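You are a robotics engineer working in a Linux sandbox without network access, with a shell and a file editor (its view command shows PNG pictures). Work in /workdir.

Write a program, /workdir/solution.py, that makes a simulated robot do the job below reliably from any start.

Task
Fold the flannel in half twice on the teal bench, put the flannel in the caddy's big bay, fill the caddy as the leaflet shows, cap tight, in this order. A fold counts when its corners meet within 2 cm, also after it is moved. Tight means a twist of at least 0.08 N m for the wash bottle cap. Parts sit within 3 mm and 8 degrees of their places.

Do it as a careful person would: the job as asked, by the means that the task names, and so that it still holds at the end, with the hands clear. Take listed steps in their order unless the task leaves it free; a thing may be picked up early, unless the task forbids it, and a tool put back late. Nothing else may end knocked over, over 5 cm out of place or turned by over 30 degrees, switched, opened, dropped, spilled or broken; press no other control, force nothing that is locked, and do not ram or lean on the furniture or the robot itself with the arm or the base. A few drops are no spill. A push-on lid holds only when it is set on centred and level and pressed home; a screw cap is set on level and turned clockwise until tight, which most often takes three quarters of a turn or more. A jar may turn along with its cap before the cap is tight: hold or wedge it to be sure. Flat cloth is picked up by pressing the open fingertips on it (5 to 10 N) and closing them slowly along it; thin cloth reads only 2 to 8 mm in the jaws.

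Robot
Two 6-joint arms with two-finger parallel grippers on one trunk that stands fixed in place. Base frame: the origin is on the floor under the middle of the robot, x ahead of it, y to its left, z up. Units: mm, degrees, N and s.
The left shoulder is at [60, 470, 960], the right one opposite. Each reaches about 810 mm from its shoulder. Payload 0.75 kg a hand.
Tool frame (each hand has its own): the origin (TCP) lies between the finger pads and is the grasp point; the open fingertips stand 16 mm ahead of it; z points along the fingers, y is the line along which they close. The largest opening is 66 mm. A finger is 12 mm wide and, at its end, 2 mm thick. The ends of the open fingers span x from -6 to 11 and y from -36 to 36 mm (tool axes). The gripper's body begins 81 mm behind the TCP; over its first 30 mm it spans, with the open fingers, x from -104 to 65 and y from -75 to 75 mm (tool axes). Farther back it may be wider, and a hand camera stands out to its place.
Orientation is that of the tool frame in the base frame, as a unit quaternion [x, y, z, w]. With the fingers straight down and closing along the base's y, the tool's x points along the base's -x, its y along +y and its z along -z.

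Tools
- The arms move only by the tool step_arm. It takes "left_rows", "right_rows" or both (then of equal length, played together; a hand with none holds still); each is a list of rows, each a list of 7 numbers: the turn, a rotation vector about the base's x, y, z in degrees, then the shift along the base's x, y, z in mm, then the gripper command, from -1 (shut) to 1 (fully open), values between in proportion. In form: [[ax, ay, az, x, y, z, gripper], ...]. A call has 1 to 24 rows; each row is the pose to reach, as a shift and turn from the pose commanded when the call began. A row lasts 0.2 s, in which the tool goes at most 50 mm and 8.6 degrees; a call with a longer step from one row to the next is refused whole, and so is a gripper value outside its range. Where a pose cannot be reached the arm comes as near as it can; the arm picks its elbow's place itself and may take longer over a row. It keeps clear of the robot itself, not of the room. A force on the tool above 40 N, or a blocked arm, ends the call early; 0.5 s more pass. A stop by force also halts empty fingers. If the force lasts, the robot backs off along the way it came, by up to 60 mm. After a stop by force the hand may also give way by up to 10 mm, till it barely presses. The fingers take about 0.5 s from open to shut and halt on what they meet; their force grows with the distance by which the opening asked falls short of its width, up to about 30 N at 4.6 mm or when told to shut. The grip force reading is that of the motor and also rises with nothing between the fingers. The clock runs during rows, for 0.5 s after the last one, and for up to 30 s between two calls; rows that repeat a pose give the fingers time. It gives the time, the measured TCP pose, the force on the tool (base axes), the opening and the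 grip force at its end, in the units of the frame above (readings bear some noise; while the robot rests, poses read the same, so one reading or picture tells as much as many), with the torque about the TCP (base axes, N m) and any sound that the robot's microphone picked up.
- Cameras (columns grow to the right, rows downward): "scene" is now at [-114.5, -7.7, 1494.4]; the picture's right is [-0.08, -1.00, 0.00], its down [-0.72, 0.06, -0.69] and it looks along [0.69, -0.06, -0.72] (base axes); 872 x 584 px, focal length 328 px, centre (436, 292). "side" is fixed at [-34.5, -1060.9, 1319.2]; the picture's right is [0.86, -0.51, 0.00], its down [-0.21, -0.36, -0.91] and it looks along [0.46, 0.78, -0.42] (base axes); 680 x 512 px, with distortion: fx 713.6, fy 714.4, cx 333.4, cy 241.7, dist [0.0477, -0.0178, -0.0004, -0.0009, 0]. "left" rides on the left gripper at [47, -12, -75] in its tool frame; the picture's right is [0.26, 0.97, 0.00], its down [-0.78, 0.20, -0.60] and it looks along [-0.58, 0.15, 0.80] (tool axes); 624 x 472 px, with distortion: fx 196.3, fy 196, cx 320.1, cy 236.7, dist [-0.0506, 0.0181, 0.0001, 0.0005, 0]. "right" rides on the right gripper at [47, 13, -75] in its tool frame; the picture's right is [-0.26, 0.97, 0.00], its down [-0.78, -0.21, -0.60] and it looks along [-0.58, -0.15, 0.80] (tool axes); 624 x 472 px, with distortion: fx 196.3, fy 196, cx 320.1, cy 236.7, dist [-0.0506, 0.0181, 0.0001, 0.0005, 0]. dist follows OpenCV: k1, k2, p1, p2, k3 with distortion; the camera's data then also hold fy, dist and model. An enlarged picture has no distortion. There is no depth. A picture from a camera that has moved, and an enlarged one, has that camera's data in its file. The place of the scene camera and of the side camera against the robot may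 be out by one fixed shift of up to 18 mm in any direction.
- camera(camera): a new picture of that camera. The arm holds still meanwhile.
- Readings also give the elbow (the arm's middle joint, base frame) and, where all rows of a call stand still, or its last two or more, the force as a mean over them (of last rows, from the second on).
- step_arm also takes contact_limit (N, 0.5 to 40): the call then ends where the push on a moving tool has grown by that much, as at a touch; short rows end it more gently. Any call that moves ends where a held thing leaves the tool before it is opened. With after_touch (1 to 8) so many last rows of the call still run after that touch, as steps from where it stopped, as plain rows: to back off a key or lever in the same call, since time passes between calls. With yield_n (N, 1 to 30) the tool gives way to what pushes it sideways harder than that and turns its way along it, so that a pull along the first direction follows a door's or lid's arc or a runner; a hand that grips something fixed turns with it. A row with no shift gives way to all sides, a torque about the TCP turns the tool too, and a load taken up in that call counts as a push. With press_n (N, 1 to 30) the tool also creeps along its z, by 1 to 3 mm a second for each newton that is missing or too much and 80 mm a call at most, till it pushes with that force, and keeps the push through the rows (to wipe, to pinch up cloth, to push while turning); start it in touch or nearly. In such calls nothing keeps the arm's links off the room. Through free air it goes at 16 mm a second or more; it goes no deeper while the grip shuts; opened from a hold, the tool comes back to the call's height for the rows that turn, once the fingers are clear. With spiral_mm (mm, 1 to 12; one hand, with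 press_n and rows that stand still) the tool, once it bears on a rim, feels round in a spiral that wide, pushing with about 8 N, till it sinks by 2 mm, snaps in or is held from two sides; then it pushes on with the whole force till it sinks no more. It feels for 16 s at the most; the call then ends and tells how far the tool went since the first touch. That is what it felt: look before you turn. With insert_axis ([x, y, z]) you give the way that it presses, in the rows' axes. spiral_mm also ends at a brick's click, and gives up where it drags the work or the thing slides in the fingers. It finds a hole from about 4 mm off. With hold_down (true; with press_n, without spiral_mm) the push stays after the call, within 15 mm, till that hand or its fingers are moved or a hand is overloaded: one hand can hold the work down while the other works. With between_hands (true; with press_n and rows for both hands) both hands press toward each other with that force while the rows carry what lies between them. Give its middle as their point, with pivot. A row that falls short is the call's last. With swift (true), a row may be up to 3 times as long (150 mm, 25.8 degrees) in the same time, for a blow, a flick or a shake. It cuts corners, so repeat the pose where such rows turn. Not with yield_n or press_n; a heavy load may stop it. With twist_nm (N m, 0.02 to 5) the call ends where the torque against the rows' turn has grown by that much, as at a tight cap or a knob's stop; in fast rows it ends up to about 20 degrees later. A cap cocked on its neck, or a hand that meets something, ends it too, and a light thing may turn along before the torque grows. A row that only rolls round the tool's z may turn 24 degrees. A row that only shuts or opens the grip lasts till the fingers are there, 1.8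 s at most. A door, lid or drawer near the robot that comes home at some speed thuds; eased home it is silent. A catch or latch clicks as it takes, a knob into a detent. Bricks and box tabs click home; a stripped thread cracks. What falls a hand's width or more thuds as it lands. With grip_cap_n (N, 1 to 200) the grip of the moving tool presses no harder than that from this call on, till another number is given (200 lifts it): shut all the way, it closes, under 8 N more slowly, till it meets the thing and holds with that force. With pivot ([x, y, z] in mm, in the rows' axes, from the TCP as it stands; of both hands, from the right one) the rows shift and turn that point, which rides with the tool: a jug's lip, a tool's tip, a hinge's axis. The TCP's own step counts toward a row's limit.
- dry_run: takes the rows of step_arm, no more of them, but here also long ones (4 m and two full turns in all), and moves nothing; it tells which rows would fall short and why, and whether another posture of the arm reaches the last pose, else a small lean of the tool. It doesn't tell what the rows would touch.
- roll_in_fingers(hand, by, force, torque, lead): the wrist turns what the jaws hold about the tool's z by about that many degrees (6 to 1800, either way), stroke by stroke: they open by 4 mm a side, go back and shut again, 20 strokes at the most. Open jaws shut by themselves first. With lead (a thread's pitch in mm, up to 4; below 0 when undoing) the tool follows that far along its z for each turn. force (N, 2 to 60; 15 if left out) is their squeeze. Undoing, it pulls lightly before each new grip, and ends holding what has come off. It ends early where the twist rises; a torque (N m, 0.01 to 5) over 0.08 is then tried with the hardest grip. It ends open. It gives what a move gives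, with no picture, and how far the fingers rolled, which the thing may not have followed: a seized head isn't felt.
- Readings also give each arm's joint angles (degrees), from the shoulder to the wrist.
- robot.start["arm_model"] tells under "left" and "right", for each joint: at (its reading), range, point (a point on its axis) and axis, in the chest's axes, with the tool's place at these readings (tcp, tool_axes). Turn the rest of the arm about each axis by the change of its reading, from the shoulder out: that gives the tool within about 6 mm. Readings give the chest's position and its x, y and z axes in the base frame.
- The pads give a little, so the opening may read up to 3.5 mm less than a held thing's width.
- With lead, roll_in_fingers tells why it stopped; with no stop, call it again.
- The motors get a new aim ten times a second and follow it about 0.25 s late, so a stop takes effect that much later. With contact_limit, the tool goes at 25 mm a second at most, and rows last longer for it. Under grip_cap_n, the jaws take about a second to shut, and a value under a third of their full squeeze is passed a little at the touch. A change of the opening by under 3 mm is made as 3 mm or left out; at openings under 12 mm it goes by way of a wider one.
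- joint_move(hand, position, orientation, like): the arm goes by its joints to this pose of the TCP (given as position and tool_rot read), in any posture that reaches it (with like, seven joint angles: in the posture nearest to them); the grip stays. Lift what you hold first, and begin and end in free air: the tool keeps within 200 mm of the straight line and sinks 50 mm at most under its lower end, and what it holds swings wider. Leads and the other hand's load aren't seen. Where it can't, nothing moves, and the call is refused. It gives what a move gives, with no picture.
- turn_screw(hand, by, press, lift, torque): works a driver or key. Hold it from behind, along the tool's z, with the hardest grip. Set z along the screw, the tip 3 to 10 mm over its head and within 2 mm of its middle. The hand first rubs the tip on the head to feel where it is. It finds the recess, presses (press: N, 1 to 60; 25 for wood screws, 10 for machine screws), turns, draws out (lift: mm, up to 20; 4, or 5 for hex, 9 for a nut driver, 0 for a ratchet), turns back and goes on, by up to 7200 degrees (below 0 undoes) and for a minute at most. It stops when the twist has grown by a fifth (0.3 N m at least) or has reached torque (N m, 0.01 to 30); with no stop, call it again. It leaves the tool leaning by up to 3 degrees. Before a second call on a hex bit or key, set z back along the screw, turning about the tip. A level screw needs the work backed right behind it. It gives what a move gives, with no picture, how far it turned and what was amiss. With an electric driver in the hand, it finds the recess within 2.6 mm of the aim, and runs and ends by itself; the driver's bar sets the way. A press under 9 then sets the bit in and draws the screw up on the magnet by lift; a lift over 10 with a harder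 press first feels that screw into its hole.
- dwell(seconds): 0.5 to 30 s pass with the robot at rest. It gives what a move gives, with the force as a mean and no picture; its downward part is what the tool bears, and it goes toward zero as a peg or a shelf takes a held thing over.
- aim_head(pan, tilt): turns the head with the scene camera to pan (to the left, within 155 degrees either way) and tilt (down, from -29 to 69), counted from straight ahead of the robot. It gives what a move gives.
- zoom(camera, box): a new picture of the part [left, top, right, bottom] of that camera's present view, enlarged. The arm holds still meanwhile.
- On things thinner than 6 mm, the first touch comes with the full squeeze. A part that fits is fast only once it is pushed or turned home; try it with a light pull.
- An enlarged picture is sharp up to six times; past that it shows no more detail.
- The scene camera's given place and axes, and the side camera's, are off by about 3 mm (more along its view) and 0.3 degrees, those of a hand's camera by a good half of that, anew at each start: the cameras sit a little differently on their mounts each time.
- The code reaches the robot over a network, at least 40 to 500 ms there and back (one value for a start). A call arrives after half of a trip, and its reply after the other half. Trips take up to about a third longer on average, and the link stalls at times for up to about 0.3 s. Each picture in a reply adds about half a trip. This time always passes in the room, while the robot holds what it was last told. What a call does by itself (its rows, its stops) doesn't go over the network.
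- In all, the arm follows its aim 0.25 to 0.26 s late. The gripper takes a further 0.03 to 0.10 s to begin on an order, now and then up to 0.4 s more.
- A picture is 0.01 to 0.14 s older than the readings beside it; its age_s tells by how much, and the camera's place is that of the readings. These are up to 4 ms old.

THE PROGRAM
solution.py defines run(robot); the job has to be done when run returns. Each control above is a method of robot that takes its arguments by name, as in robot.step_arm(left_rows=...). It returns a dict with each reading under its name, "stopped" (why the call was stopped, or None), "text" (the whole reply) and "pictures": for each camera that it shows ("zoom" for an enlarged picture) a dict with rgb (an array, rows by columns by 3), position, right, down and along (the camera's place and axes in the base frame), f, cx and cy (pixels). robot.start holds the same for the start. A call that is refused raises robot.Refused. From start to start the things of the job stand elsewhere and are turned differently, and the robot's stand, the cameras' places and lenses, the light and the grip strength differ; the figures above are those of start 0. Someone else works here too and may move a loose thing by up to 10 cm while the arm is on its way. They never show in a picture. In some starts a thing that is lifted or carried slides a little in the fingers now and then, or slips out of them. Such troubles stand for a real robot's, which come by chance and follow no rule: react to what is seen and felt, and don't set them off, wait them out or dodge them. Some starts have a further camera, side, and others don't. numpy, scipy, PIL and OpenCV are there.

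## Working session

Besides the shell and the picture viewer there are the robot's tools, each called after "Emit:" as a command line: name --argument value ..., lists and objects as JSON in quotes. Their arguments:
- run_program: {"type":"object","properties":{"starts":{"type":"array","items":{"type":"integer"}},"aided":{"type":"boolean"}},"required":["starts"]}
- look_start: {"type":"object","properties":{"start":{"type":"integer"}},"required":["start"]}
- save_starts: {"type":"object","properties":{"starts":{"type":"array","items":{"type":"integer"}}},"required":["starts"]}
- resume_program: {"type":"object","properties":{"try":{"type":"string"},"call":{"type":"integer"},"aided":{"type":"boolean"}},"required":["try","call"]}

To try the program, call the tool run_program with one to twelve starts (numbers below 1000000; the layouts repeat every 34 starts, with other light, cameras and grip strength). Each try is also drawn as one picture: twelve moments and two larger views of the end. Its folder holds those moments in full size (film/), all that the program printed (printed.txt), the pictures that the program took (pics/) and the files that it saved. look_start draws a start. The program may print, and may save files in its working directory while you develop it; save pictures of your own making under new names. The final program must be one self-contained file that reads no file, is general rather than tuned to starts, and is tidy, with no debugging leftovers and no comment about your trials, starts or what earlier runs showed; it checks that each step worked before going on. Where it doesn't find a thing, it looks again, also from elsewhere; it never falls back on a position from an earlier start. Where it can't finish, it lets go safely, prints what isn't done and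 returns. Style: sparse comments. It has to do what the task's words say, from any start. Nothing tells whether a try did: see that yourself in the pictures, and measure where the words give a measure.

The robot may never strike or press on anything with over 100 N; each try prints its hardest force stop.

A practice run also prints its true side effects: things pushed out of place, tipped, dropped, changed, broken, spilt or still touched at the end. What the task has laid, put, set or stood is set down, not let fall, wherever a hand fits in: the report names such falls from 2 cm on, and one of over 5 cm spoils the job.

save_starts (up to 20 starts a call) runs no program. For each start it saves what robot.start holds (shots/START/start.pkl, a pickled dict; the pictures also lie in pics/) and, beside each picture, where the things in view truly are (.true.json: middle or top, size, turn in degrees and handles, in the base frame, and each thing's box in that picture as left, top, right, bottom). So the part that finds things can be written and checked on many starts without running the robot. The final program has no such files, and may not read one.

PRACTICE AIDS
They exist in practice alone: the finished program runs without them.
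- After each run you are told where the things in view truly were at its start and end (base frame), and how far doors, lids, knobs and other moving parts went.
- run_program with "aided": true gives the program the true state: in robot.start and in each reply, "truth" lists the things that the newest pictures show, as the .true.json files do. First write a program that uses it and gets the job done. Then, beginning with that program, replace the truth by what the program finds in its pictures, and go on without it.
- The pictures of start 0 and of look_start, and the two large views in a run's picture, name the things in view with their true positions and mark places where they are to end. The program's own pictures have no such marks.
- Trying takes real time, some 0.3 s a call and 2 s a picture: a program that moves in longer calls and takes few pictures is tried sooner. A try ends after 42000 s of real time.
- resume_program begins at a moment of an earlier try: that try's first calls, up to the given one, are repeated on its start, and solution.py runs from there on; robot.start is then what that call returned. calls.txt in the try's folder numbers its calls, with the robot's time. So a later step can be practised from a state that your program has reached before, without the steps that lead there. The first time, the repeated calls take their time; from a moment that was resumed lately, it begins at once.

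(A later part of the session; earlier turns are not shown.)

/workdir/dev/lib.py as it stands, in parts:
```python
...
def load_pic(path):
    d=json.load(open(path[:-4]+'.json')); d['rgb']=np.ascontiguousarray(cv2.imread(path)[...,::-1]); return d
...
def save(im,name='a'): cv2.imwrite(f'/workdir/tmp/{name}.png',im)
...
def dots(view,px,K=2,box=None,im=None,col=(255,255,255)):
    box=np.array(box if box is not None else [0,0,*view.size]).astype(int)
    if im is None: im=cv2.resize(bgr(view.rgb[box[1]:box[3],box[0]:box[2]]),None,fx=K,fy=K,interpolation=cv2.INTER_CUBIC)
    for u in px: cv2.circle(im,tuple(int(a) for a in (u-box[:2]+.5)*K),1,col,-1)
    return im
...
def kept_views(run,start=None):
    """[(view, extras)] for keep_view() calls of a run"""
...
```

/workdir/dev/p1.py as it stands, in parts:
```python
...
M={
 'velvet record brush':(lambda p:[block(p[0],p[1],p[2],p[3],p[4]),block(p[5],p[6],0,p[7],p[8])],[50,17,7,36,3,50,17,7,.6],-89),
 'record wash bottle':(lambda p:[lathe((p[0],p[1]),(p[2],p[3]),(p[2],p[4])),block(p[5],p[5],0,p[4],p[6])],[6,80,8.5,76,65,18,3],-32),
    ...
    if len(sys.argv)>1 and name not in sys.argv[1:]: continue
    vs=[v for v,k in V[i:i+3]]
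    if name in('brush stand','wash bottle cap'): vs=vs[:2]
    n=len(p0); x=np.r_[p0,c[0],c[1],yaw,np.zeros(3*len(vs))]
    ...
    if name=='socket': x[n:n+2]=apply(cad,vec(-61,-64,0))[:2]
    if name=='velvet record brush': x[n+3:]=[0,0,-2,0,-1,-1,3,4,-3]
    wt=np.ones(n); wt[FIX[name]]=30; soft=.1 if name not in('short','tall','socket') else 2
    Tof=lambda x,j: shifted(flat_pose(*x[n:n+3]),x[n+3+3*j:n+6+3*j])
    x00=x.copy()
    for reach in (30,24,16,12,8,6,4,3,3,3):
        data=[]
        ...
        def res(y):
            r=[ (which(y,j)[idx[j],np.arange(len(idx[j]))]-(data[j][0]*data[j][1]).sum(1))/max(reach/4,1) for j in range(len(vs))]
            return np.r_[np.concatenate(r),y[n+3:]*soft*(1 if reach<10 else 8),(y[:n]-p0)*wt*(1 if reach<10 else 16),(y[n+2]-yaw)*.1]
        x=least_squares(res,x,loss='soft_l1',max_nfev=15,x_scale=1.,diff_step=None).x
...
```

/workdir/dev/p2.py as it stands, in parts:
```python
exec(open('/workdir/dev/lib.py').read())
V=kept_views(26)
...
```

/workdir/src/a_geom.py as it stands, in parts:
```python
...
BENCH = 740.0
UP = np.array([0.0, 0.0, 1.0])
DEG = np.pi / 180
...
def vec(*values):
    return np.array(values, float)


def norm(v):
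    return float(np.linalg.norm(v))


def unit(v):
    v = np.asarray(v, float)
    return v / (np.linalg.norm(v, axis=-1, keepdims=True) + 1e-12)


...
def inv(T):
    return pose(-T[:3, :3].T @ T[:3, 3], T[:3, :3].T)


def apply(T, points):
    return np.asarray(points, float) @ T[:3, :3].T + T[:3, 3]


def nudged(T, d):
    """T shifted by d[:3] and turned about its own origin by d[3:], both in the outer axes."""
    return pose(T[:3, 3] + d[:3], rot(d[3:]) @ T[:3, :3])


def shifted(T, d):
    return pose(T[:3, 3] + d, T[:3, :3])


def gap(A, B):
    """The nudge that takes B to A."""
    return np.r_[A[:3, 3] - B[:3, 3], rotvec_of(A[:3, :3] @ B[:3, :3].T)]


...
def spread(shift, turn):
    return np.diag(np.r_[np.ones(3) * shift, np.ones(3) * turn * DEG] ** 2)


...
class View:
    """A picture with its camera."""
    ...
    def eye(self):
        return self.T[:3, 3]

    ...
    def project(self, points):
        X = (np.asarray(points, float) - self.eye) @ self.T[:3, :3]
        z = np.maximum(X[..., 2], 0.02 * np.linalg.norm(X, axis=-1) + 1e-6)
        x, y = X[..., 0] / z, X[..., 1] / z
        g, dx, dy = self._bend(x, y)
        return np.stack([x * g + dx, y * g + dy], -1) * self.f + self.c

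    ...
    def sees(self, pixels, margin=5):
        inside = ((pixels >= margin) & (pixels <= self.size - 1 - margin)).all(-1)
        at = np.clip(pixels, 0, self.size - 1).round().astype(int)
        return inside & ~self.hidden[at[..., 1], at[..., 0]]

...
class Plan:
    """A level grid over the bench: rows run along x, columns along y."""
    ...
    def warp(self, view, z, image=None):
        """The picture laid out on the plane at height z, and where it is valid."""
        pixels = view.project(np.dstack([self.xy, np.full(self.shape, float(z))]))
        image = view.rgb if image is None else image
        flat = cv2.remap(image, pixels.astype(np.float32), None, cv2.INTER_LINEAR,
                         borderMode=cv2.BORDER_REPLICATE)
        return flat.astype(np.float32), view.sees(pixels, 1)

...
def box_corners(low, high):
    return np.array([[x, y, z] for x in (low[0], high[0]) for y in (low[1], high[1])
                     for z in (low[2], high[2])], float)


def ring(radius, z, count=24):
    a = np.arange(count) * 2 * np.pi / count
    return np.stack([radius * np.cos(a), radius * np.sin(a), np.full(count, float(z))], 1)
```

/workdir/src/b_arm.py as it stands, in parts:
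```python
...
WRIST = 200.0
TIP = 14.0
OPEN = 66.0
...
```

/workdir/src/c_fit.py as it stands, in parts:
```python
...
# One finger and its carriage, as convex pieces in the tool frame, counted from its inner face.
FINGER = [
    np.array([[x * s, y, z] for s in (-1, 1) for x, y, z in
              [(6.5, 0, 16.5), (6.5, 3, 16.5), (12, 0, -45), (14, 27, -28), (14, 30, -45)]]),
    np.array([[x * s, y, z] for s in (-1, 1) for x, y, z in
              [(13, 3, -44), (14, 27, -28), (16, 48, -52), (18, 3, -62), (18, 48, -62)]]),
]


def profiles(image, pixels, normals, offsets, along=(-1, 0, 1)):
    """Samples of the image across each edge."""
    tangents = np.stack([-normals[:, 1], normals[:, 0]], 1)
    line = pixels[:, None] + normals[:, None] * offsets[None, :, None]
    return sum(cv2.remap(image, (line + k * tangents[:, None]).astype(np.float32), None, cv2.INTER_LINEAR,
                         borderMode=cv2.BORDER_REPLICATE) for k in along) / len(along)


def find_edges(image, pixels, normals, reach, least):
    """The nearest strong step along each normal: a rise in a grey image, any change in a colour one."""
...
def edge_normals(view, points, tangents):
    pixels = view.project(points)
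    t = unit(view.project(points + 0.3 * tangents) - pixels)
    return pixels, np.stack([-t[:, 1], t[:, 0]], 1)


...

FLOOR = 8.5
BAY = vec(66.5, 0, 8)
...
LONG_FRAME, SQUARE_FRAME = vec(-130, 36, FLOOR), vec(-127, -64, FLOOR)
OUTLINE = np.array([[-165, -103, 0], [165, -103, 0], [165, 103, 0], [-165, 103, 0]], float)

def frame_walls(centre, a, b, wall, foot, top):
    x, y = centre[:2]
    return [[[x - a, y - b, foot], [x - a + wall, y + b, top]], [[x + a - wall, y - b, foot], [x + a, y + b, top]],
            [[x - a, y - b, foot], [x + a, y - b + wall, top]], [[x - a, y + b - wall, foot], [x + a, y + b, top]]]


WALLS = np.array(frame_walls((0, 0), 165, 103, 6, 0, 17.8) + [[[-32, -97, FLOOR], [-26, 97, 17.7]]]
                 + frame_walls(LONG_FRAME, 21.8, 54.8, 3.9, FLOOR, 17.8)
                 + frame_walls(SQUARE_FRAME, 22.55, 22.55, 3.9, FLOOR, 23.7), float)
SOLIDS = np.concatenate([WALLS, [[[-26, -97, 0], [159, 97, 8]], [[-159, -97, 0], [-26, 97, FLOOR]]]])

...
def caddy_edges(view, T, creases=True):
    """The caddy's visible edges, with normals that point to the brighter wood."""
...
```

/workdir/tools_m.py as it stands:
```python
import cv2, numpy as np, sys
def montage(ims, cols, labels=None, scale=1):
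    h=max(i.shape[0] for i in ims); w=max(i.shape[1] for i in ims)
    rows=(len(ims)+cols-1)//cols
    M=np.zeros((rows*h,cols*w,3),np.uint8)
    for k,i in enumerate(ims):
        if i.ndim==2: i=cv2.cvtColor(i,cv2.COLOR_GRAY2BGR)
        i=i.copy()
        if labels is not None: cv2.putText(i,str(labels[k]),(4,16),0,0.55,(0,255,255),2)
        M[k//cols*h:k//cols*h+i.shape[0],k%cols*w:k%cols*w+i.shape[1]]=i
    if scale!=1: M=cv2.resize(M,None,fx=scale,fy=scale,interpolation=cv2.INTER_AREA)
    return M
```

```bash
cd /workdir && cat runs/027_start9/notes.txt; cat > dev/p3.py <<'E'
exec(open('/workdir/dev/lib.py').read())
from scipy.optimize import least_squares
V=kept_views(27); cad=V[0][1]['caddy']
names='t H Hfloor d0 d1 Hd lx ly la lb lt Hl sx sy sa st Hs kx ky kr kh Hk px py Hp qx qy Hq rtip'.split()
P0=np.array([6,21.8,12.5,-32,-26,21.7,-130,36,21.8,54.8,3.9,21.8,-127,-64,22.55,3.9,27.7,-61.4,-63.8,11.07,5.6,27.4,-67.5,59.8,31,-67.5,-4.2,44,1.72])
def model(P):
    p=dict(zip(names,P)); F=p['Hfloor']
    W=np.array(frame_walls((0,0),165,103,p['t'],0,p['H'])+[[[p['d0'],-103+p['t'],F],[p['d1'],103-p['t'],p['Hd']]]]+frame_walls((p['lx'],p['ly']),p['la'],p['lb'],p['lt'],F,p['Hl'])+frame_walls((p['sx'],p['sy']),p['sa'],p['sa'],p['st'],F,p['Hs']),float)
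    a,b=165-p['t'],103-p['t']
    S=np.concatenate([W,[[[p['d1'],-b,0],[a,b,F-.5]],[[-a,-b,0],[p['d1'],b,F]]]])
    lines=[(vec(-a,s*b,F),vec(p['d0'],s*b,F)) for s in(-1,1)]+[(vec(-a,-b,F),vec(-a,b,F))]
    for lo,hi in W:
        c=box_corners(lo,hi); lines+=[(c[i],c[i|bit]) for i in range(8) for bit in(1,2,4) if not i&bit]
    global CNT
    if 'CNT' not in globals(): CNT=[max(1,int(norm(b-a)/3)) for a,b in lines]
    pts=np.concatenate([a+(b-a)*((np.arange(n)+.5)/n)[:,None] for (a,b),n in zip(lines,CNT)]); tg=np.concatenate([np.tile(unit(b-a),(n,1)) for (a,b),n in zip(lines,CNT)])
    rings=[ring(p['kr']-.3,p['Hk']-.3,32)+(p['kx'],p['ky'],0),ring(p['kh']+.2,p['Hk']-.3,20)+(p['kx'],p['ky'],0),ring(p['rtip'],p['Hp'],12)+(p['px'],p['py'],0),ring(p['rtip'],p['Hq'],12)+(p['qx'],p['qy'],0)]
    return W,S,pts,tg,rings
P=P0.copy(); Ts=[shifted(cad,-UP*4) for _ in V]
def allpts(P): m=model(P); return np.concatenate([m[2]]+m[4])
for it,reach in enumerate((10,7,5,4,3,3,2.5,2.5)):
    WALLS,SOLIDS,WALL_POINTS,WALL_TANGENTS,rings=model(P); A=allpts(P); dA=np.stack([(allpts(P+d*.01)-A)/.01 for d in np.eye(len(P))],-1)
    n=len(P); N=n+6*len(V); H=np.zeros((N,N)); g=np.zeros(N); stats=[]; ims=[]
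    for j,(v,k) in enumerate(V):
        rgb=cv2.GaussianBlur(v.rgb.astype(np.float32),(0,0),max(.7,reach/6)); wood=rgb[...,0]-.6*rgb[...,1]; T=Ts[j]
        loc,px,nr=caddy_edges(v,T); idx=np.array([np.abs(WALL_POINTS-l).sum(1).argmin() for l in loc])
        off,ok=find_edges(wood,px,nr,reach,1.5); wt=np.ones(len(idx)); base=len(WALL_POINTS)
        for r_i,r in enumerate(rings):
            c=r.mean(0); p2,n2=edge_normals(v,apply(T,r),np.cross(UP,unit(r-c))@T[:3,:3].T)
            n2*=np.sign(((v.project(apply(T,c))-p2)*n2).sum(1))[:,None]*(-1 if r_i==1 else 1)
            o2,k2=find_edges(wood if r_i<2 else rgb.min(2),p2,n2,reach*(1 if it>3 else 1.5),2); k2&=v.sees(p2)
            idx=np.r_[idx,base+np.arange(len(r))]; px=np.r_[px,p2]; nr=np.r_[nr,n2]; off=np.r_[off,o2]; ok=np.r_[ok,k2]; base+=len(r)
        if it==7: ims.append(dots(v,px,1))
        idx,px,nr,off=idx[ok],px[ok],nr[ok],off[ok]; X=apply(T,A[idx])
        pull=np.stack([((v.project(X+.01*e)-px)*nr).sum(1) for e in np.eye(3)],1)*100
        J=np.zeros((len(idx),N)); J[:,:n]=np.einsum('ia,ab,ibk->ik',pull,T[:3,:3],dA[idx]); J[:,n+6*j:n+6*j+6]=np.c_[pull,np.cross(X-T[:3,3],pull)]
        w=1/(1+(off/(reach*.3))**2); H+=J.T@(J*w[:,None]); g+=J.T@(w*off); stats.append(np.median(abs(off)))
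        pr=np.linalg.inv(spread(3,.5)); s=slice(n+6*j,n+6*j+6); H[s,s]+=pr; g[s]+=pr@gap(shifted(cad,-UP*4),T)
    pw=1 if it>1 else 1e3; H[:n,:n]+=np.eye(n)*pw; g[:n]+=(P0-P)*pw*(1 if it<2 else .2)
    d=np.linalg.solve(H,g); P+=d[:n]; Ts=[nudged(T,d[n+6*j:n+6*j+6]) for j,T in enumerate(Ts)]
    print(reach,np.median(stats),np.max(stats))
sd=np.sqrt(np.diag(np.linalg.inv(H)))
print(' '.join('%s=%.2f(%.2f)'%(a,b,c) for a,b,c in zip(names,P,sd)))
for T,s in zip(Ts,stats): print(gap(T,cad)/vec(1,1,1,DEG,DEG,DEG),round(s,2))
save(montage([ims[i] for i in (0,3,5,9,10,13,17,20,23)],3,['']*9,1.0))
E
time python3 dev/p3.py
```

```text
[89 164s] END wall 90.94 cpu 1.82
10 2.6920548155903816 8.287941172719002
7 0.44075910933315754 3.130888469517231
5 0.3802073672413826 1.1835379302501678
4 0.34281593188643456 0.6764080598950386
3 0.3435722142457962 0.5213183257728815
3 0.3341633714735508 0.5056737347040325
2.5 0.32978053390979767 0.4871814679354429
2.5 0.33496323227882385 0.4783686138689518
t=5.97(0.01) H=22.00(0.03) Hfloor=13.01(0.03) d0=-31.91(0.05) d1=-26.30(0.05) Hd=21.95(0.04) lx=-129.99(0.02) ly=36.16(0.04) la=21.79(0.01) lb=54.78(0.03) lt=3.90(0.01) Hl=21.94(0.03) sx=-126.98(0.02) sy=-63.98(0.02) sa=22.57(0.01) st=3.91(0.02) Hs=28.03(0.03) kx=-61.89(0.04) ky=-63.99(0.04) kr=11.36(0.02) kh=5.25(0.02) Hk=28.25(0.04) px=-67.90(0.07) py=60.20(0.11) Hp=30.24(0.07) qx=-67.82(0.10) qy=-3.94(0.11) Hq=42.29(0.10) rtip=1.82(0.04)
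[ 0.68 -0.19 -4.12 -0.02 -0.1  -0.06] 0.2
[ 0.11 -0.14 -4.41 -0.   -0.03 -0.01] 0.18
[-0.11  0.01 -4.64  0.12  0.06 -0.02] 0.19
[ 0.82  0.18 -4.33  0.02 -0.16 -0.06] 0.13
[ 0.89  0.39 -4.24  0.05 -0.18 -0.02] 0.16
[ 0.52  1.   -4.25  0.18  0.04  0.04] 0.2
[ 0.29  0.39 -3.98  0.12  0.02  0.04] 0.19
[ 0.78  0.17 -4.74 -0.02 -0.11 -0.05] 0.17
[ 0.17 -0.08 -4.46  0.1  -0.01  0.03] 0.17
[ 0.72  1.5  -3.22  0.42 -0.02  0.08] 0.35
[ 0.37 -0.97 -3.22 -0.17  0.03  0.09] 0.23
[-0.86 -1.41 -1.54  0.54 -0.2  -0.1 ] 0.36
[ 1.88  1.45 -2.53  0.25 -0.51  0.  ] 0.2
[ 0.54  1.64 -4.09  0.23 -0.03  0.1 ] 0.34
[ 0.69  1.33 -3.75  0.24  0.02  0.1 ] 0.48
[ 1.67  1.44 -3.39  0.24 -0.22  0.04] 0.43
[ 0.4   1.54 -3.82  0.27  0.04  0.1 ] 0.33
[ 0.42  0.42 -3.21  0.2  -0.05  0.06] 0.25
[ 1.64  1.14 -3.15  0.24 -0.18  0.02] 0.36
[ 0.45  1.28 -3.28  0.26  0.06  0.09] 0.38
[ 0.43  0.23 -3.07  0.31 -0.    0.02] 0.46
[ 0.87  0.39 -2.15  0.28 -0.16 -0.03] 0.47
[ 0.47  1.69 -3.34  0.29 -0.04  0.09] 0.27
[ 0.14  1.71 -3.19  0.36 -0.04  0.01] 0.43
[ 1.54  1.12 -1.81  0.39 -0.21  0.  ] 0.36
[ 0.48  1.16 -3.37  0.2  -0.18  0.05] 0.34
[ 0.4   0.68 -3.7   0.18 -0.09  0.06] 0.34
[ 1.54  0.94 -2.82  0.23 -0.2  -0.05] 0.43
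real	0m20.549s
user	0m35.997s
sys	0m0.347s
```

View /workdir/tmp/a.png

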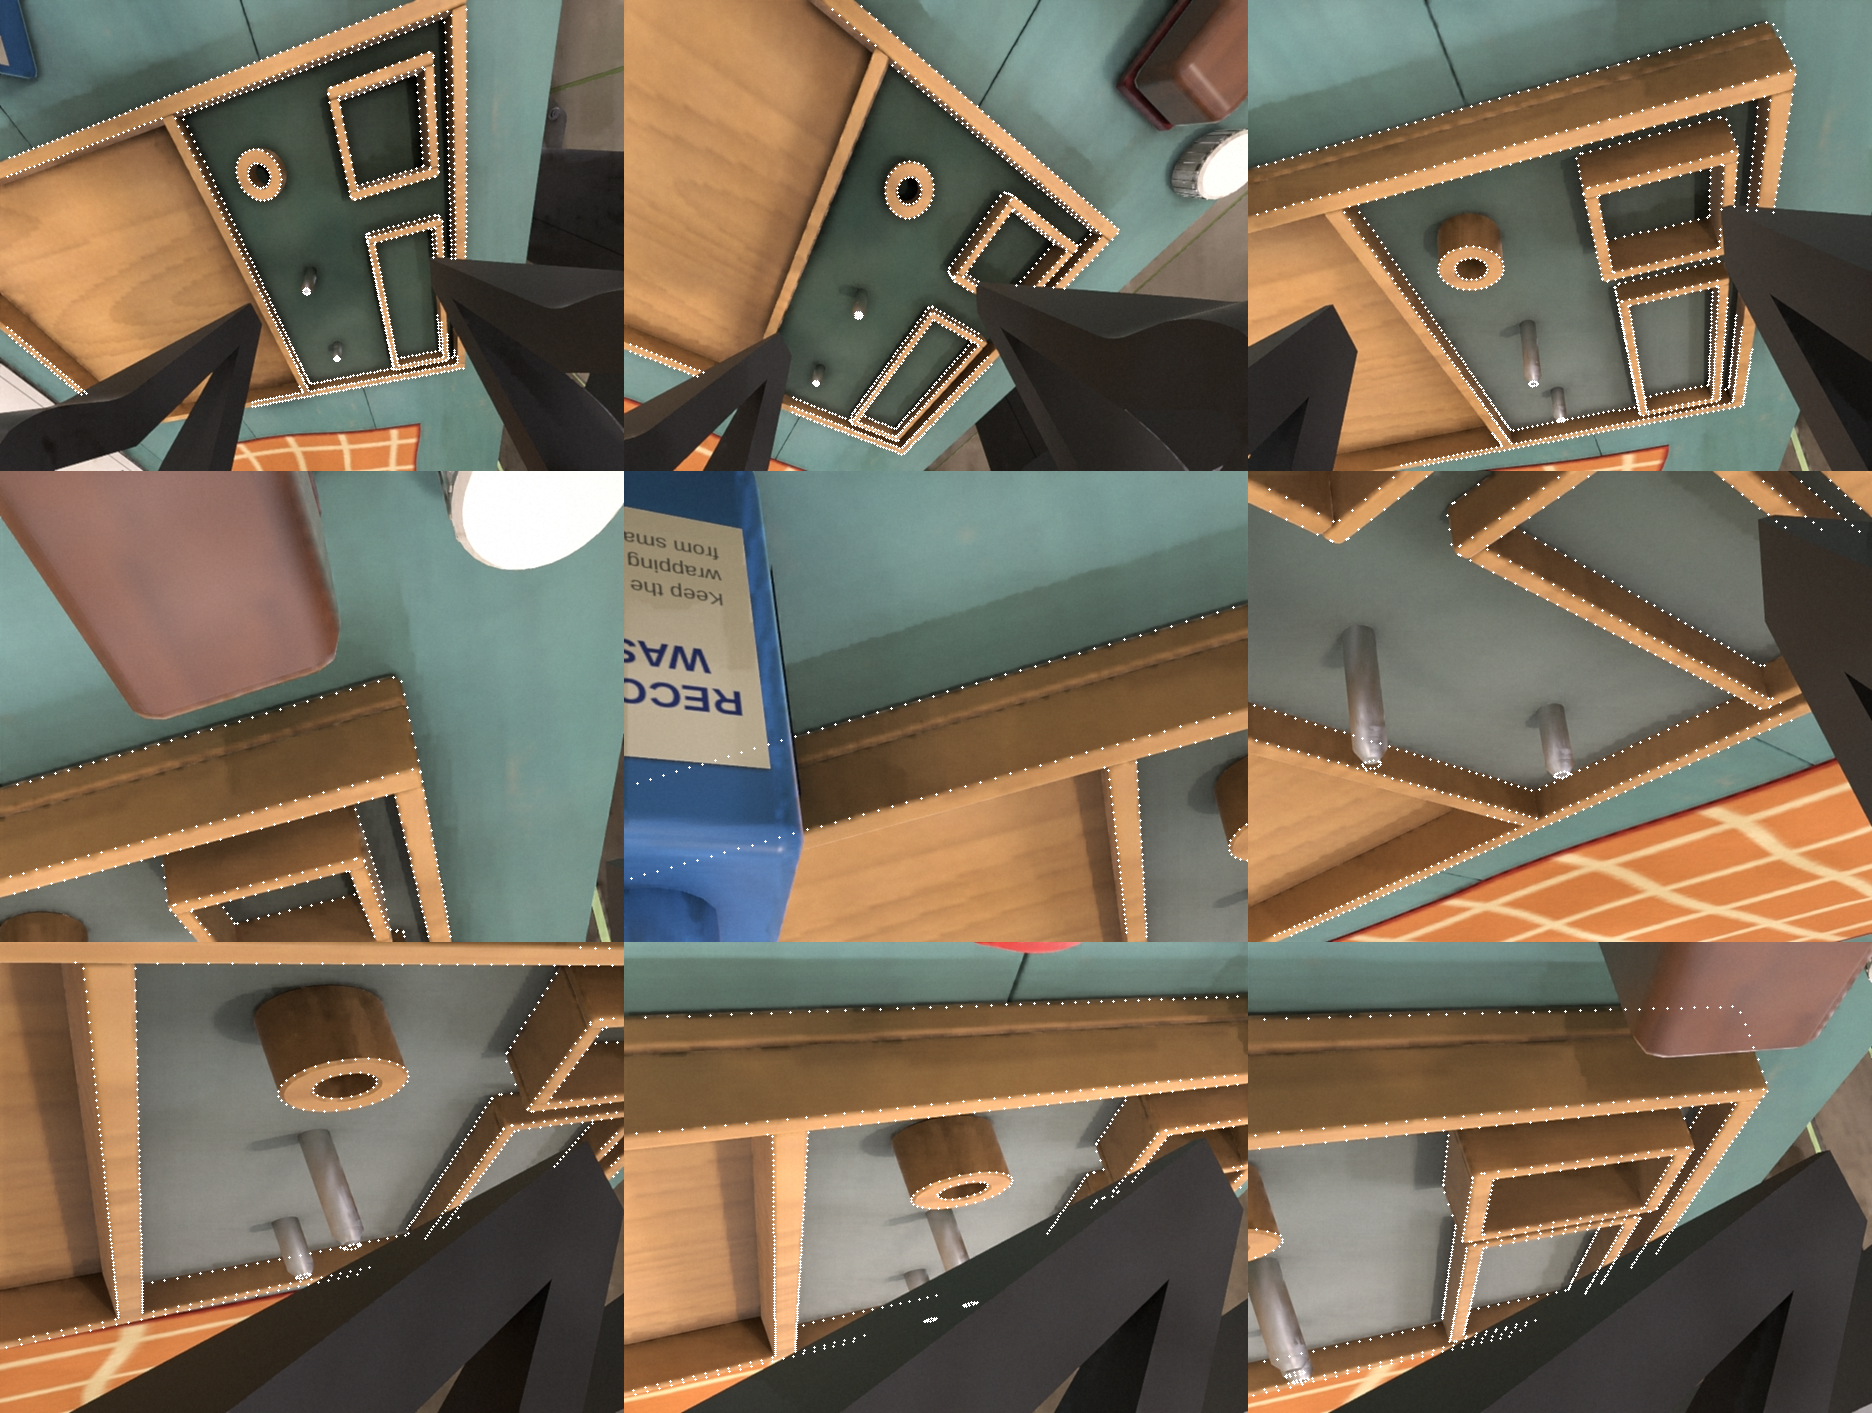

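```bash
cd /workdir && python3 - <<'E'
s=open('src/c_fit.py').read()
a=s.index('FINGER = ['); b=s.index('def profiles')
s=s[:a]+'''FINGER = [
    np.array([[x, y, z] for ends, y, z in [((-1, 9.2), -1, 14.7), ((-1, 9.2), 3.5, 14.7), ((-23, 22), -1, -46),
                                           ((-14, 18), 27, -28), ((-18, 22), 30, -46)] for x in ends]),
    np.array([[x * s, y, z] for s in (-1, 1) for x, y, z in
              [(22, -1, -44), (16, 27, -28), (18, 48, -52), (24, -1, -66), (22, 48, -66)]]),
]


'''+s[b:]
a=s.index('FLOOR = 8.5'); b=s.index('OUTLINE =')
s=s[:a]+'''FLOOR, RIM = 13.0, 22.0
BAY = vec(66.5, 0, 8)
SHORT_PEG, TALL_PEG, SOCKET = vec(-68, 60, FLOOR), vec(-68, -4, FLOOR), vec(-62, -64, FLOOR)
LONG_FRAME, SQUARE_FRAME = vec(-130, 36, FLOOR), vec(-127, -64, FLOOR)
'''+s[b:]
a=s.index('WALLS = np.array'); b=s.index('SOLIDS =')
s=s[:a]+'''WALLS = np.array(frame_walls((0, 0), 165, 103, 6, 0, RIM) + [[[-31.9, -97, FLOOR], [-26.2, 97, RIM - 0.05]]]
                 + frame_walls(LONG_FRAME, 21.8, 54.8, 3.9, FLOOR, RIM - 0.05)
                 + frame_walls(SQUARE_FRAME, 22.57, 22.57, 3.9, FLOOR, 28), float)
'''+s[b:]
open('src/c_fit.py','w').write(s)
s=open('src/b_arm.py').read().replace('TIP = 14.0','TIP = 16.0'); open('src/b_arm.py','w').write(s)
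s=open('dev/p1.py').read()
s=s.replace("    if name=='velvet record brush': x[n+3:]=[0,0,-2,0,-1,-1,3,4,-3]\n","    x[n+5::3]=-5\n    if name=='velvet record brush': x[n+3:]=[0,0,-3.5,0,0,-3.5,0,0,-3.5]\n")
s=s.replace("y[n+3:]*soft*(1 if reach<10 else 8)","(y[n+3:]-x00[n+3:])*(.5 if reach<10 else 8)").replace("(y[n+2]-yaw)*.1","(y[n+2]-yaw)*3")
s=s.replace("(30,24,16,12,8,6,4,3,3,3)","(16,12,8,6,4,3,3,3)").replace("vs=[v for v,k in V[i:i+3]]","vs=[v for v,k in V[i:i+3]]\n    if name in('short','tall','socket'): continue")
s=s.replace("[50,17,7,36,3,50,17,7,.6]","[50,17,7,36,3.5,50,17,7,1]")
open('dev/p1.py','w').write(s)
E
python3 dev/p1.py
```

```text
velvet record brush [50.   16.92  6.97 36.01  5.42 46.65 13.82  8.58 -1.56] at [0.22 0.51 0.09] caddy [-139.73 -193.53    0.  ] 
   shifts [ 0.24 -0.3  -6.52 -0.11 -0.36 -5.08 -0.13  0.68 -6.24]
record wash bottle [ 5.47 79.99  8.01 76.85 65.16 18.01  3.84] at [ 1.45 -2.3  -0.11] caddy [  41.49 -155.29    0.  ] 
   shifts [-0.41  2.21 -7.48 -1.36  2.13 -4.74 -0.28  1.66 -5.58]
record weight [13.9  36.01 21.69 23.97  1.41 -0.2 ] at [ 0.5  -0.08  0.19] caddy [  -6.42 -293.08    0.  ] 
   shifts [-0.7   0.31 -6.98 -0.13  0.3  -7.61  0.87 -0.63 -6.91]
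spindle adapter [ 4.07 17.37 19.03  0.44] at [0.63 0.62 0.01] caddy [  94.7  -271.35    0.  ] 
   shifts [-0.43  0.23 -6.97  0.11  0.3  -6.65  0.31 -0.54 -5.48]
spindle adapter [ 4.05 17.54 19.03  0.41] at [0.22 0.41 0.04] caddy [ 164.27 -183.55    0.  ] 
   shifts [-0.34 -0.01 -6.8   0.06  0.34 -6.38  0.27 -0.33 -5.56]
stylus brush [ 6.82 40.   12.28 35.67 19.82  4.64  2.99  2.83] at [-0.26  0.69  0.  ] caddy [ -51.2  -194.33    0.  ] 
   shifts [-0.23  0.26 -4.91  0.25 -0.45 -4.84 -0.02  0.18 -4.78]
wash bottle cap [12.09 18.   13.71 15.32] at [0.97 0.4  0.06] caddy [-188.99 -147.65    0.  ] 
   shifts [-0.08  0.01 -5.35  0.08 -0.01 -4.79]
brush stand [ 5.72 16.54 20.04] at [ 0.02  0.01 -0.04] caddy [ 110.07 -164.96    0.  ] 
   shifts [-0.08 -0.04 -5.13  0.08  0.04 -5.26]
```

View /workdir/tmp/a.png

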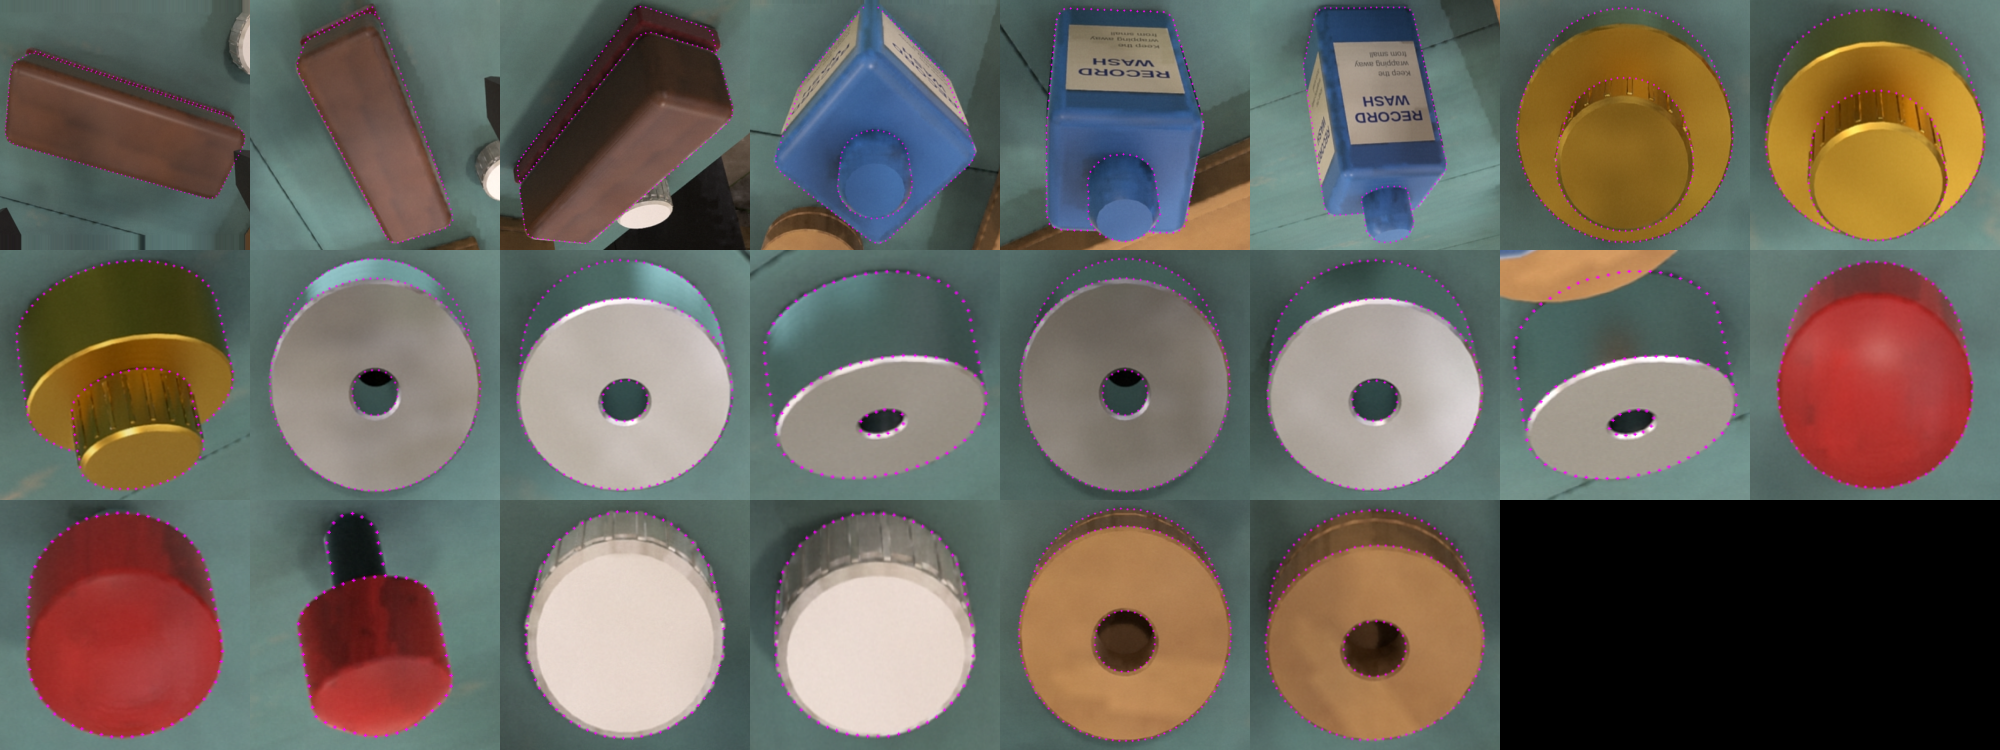

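```bash
cd /workdir && cat > dev/p4.py <<'E'
exec(open('/workdir/dev/lib.py').read())
names=['record weight','spindle adapter','stylus brush','velvet record brush','record wash bottle','wash bottle cap','brush stand','flannel']
rows=[]
for half in (range(17),range(17,34)):
  for n in names:
    row=[]
    for k in half:
        im=cv2.imread(f'/workdir/shots/{k}/pics/000_scene.png'); T=[t for t in json.load(open(f'/workdir/shots/{k}/pics/000_scene.true.json'))['things'] if t['name']==n]
        if not T: row.append(np.zeros((80,100,3),np.uint8)); continue
        b=T[0]['box']; c=((b[0]+b[2])/2,(b[1]+b[3])/2); h=max(16,max(b[2]-b[0],b[3]-b[1])*.6)
        row.append(cv2.resize(cv2.getRectSubPix(im,(int(2.5*h),int(2*h)),c),(100,80),interpolation=cv2.INTER_CUBIC))
    rows.append(np.hstack(row))
save(np.vstack(rows))
E
python3 dev/p4.py
```

```text
(no output)
```

View /workdir/tmp/a.png

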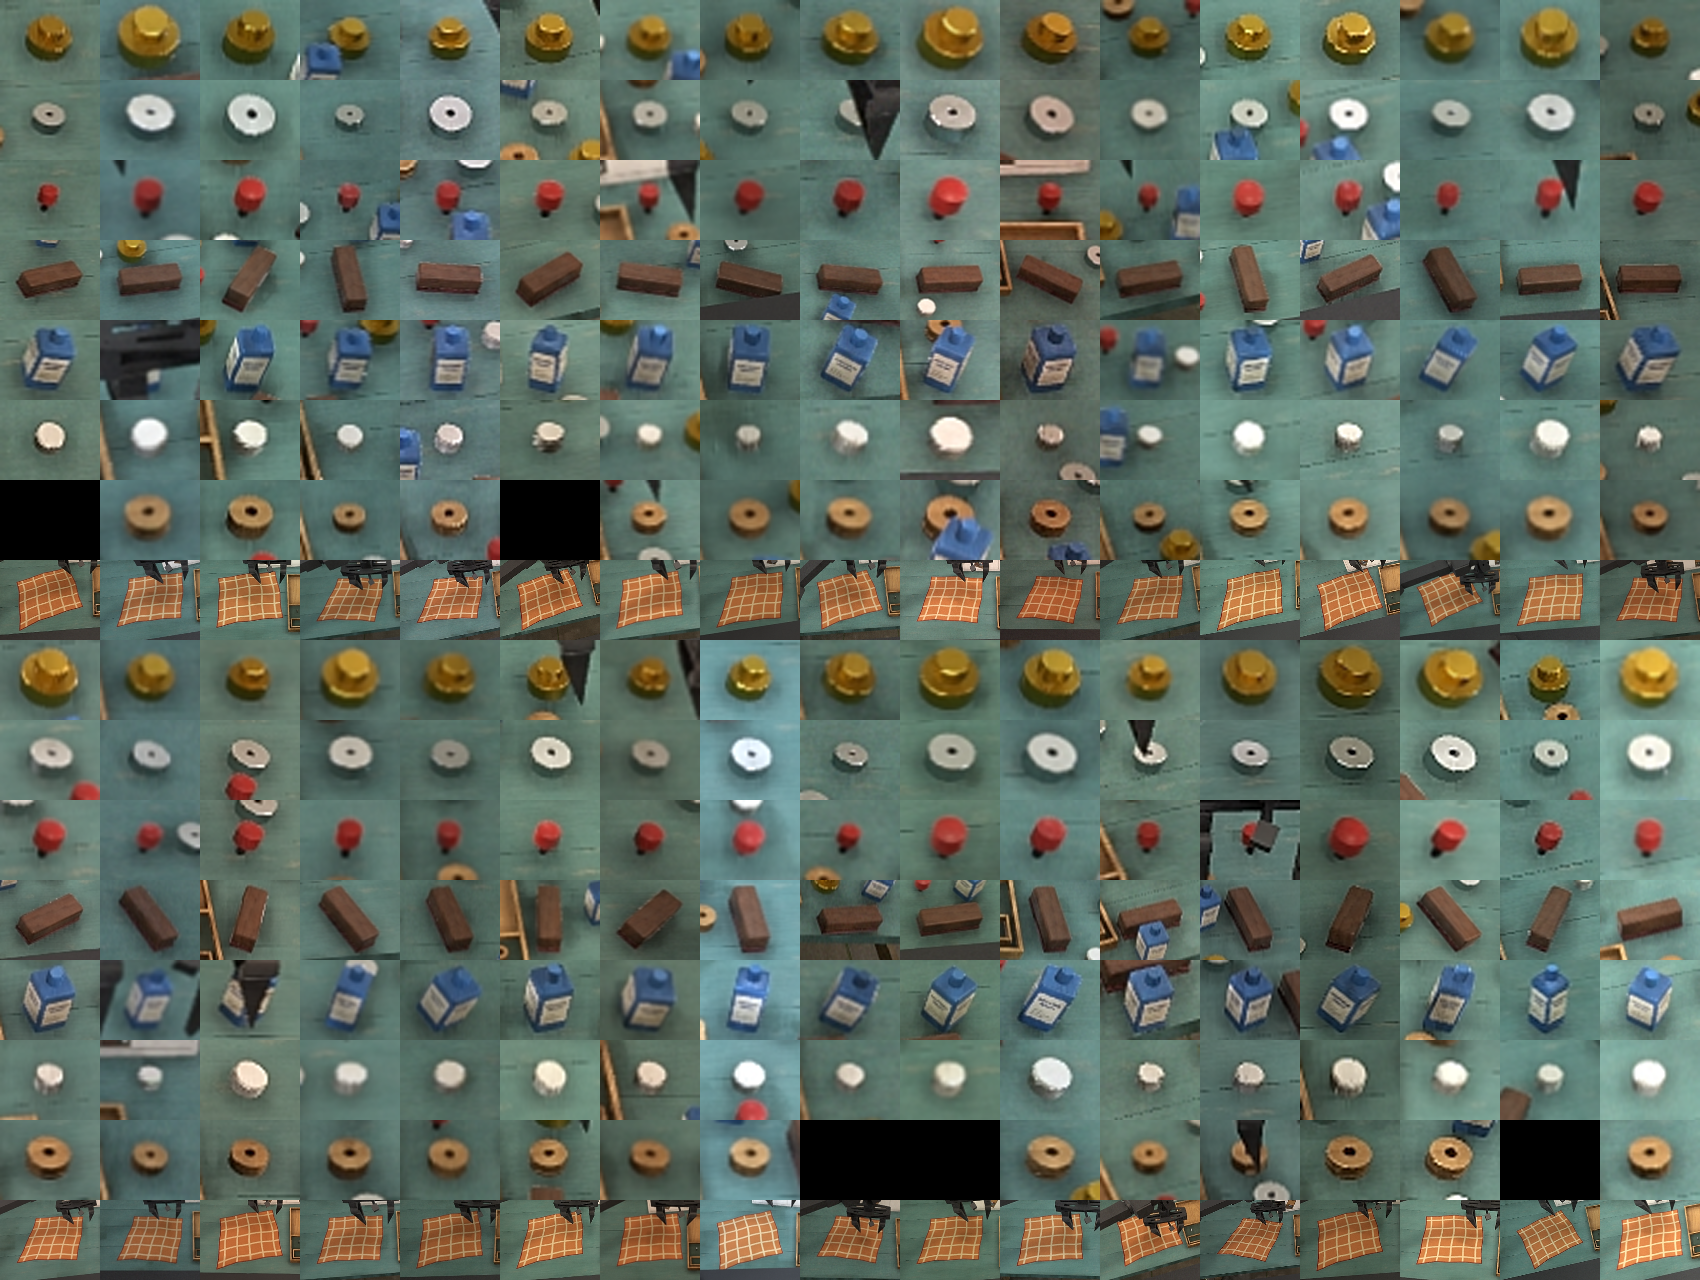

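```bash
cd /workdir && cat > dev/p5.py <<'E'
exec(open('/workdir/dev/lib.py').read())
names={'record weight':(.5,.3),'spindle adapter':(.27,.45),'stylus brush':(.5,.35),'velvet record brush':(.5,.4),'record wash bottle':(.5,.25),'wash bottle cap':(.5,.4),'brush stand':(.27,.4)}
def tones(rgb):
    l=np.log(rgb.astype(np.float32)+12); return np.dstack([l[...,0]-l[...,1],l[...,2]-l[...,1],l[...,1]])
out={}
for cam in('scene','right','side'):
  B=[]
  for k in range(34):
    f=f'/workdir/shots/{k}/pics/000_{cam}.png'
    if not os.path.exists(f): continue
    v=View(load_pic(f)); t=tones(v.rgb); TT=json.load(open(f[:-4]+'.true.json'))['things']
    pl=Plan((330,-500),(700,-200),4); flat,ok=pl.warp(v,BENCH,t)
    if ok.sum()<500: continue
    b=np.median(flat[ok],0); B.append(b)
    for th in TT:
        if th['name'] in names:
            x=th['box']; u=names[th['name']]
            if x[2]-x[0]<9 or x[3]-x[1]<9: continue
            z=th['foot_top_z'][1]; c=np.array(th['centre'])
            p=(int(round(x[0]+u[0]*(x[2]-x[0]-1))),int(round(x[1]+(u[1] if cam!='right' else 1-u[1])*(x[3]-x[1]-1))))
            out.setdefault((th['name'],cam),[]).append(np.r_[t[p[1],p[0]]-b,t[p[1],p[0]]])
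  print(cam,'bench',np.percentile(B,[0,50,100],axis=0).T.round(2).tolist())
for k in sorted(out):
    a=np.array(out[k]); print('%-22s %-6s %2d'%(*k,len(a)),' | '.join('%5.2f %5.2f %5.2f'%tuple(r) for r in np.percentile(a,[8,50,92],axis=0).T))
for v,k in kept_views(26)[:24]:
    t=tones(v.rgb); b=np.median(t.reshape(-1,3),0); h={'record weight':36,'spindle adapter':18,'stylus brush':40,'velvet record brush':36,'record wash bottle':65,'wash bottle cap':18,'brush stand':18}[k['name_']]
    p=v.project(ring(10.5,0)+np.r_[k['p'][:2],BENCH-6+h]).astype(int); c=np.median(t[p[:,1].clip(0,471),p[:,0].clip(0,623)],0); print(k['name_'],b,c-b,c)
E
python3 dev/p5.py; python3 -c "
import pickle; s=pickle.load(open('/workdir/shots/9/start.pkl','rb')); print(s['arm_model']['right']['range'])"
```

```text
scene bench [[-0.3, -0.23, -0.11], [-0.13, -0.08, 0.03], [4.67, 4.87, 5.19]]
[[-175.0, 175.0], [-104.0, 70.0], [0.0, 0.0], [2.0, 178.0], [-175.0, 175.0], [-105.0, 126.0], [-175.0, 175.0]]Traceback (most recent call last):
  File "/workdir/dev/p5.py", line 17, in <module>
    x=th['box']; u=names[th['name']]
      ~~^^^^^^^
KeyError: 'box'
```

```bash
cd /workdir && sed -i "s/if th\['name'\] in names:/if th['name'] in names and 'box' in th:/" dev/p5.py && python3 dev/p5.py
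```

```text
scene bench [[-0.3, -0.23, -0.11], [-0.13, -0.08, 0.03], [4.67, 4.87, 5.19]]Traceback (most recent call last):
  File "/workdir/dev/p5.py", line 21, in <module>
    out.setdefault((th['name'],cam),[]).append(np.r_[t[p[1],p[0]]-b,t[p[1],p[0]]])
                                                     ~^^^^^^^^^^^
IndexError: index 631 is out of bounds for axis 1 with size 624
```

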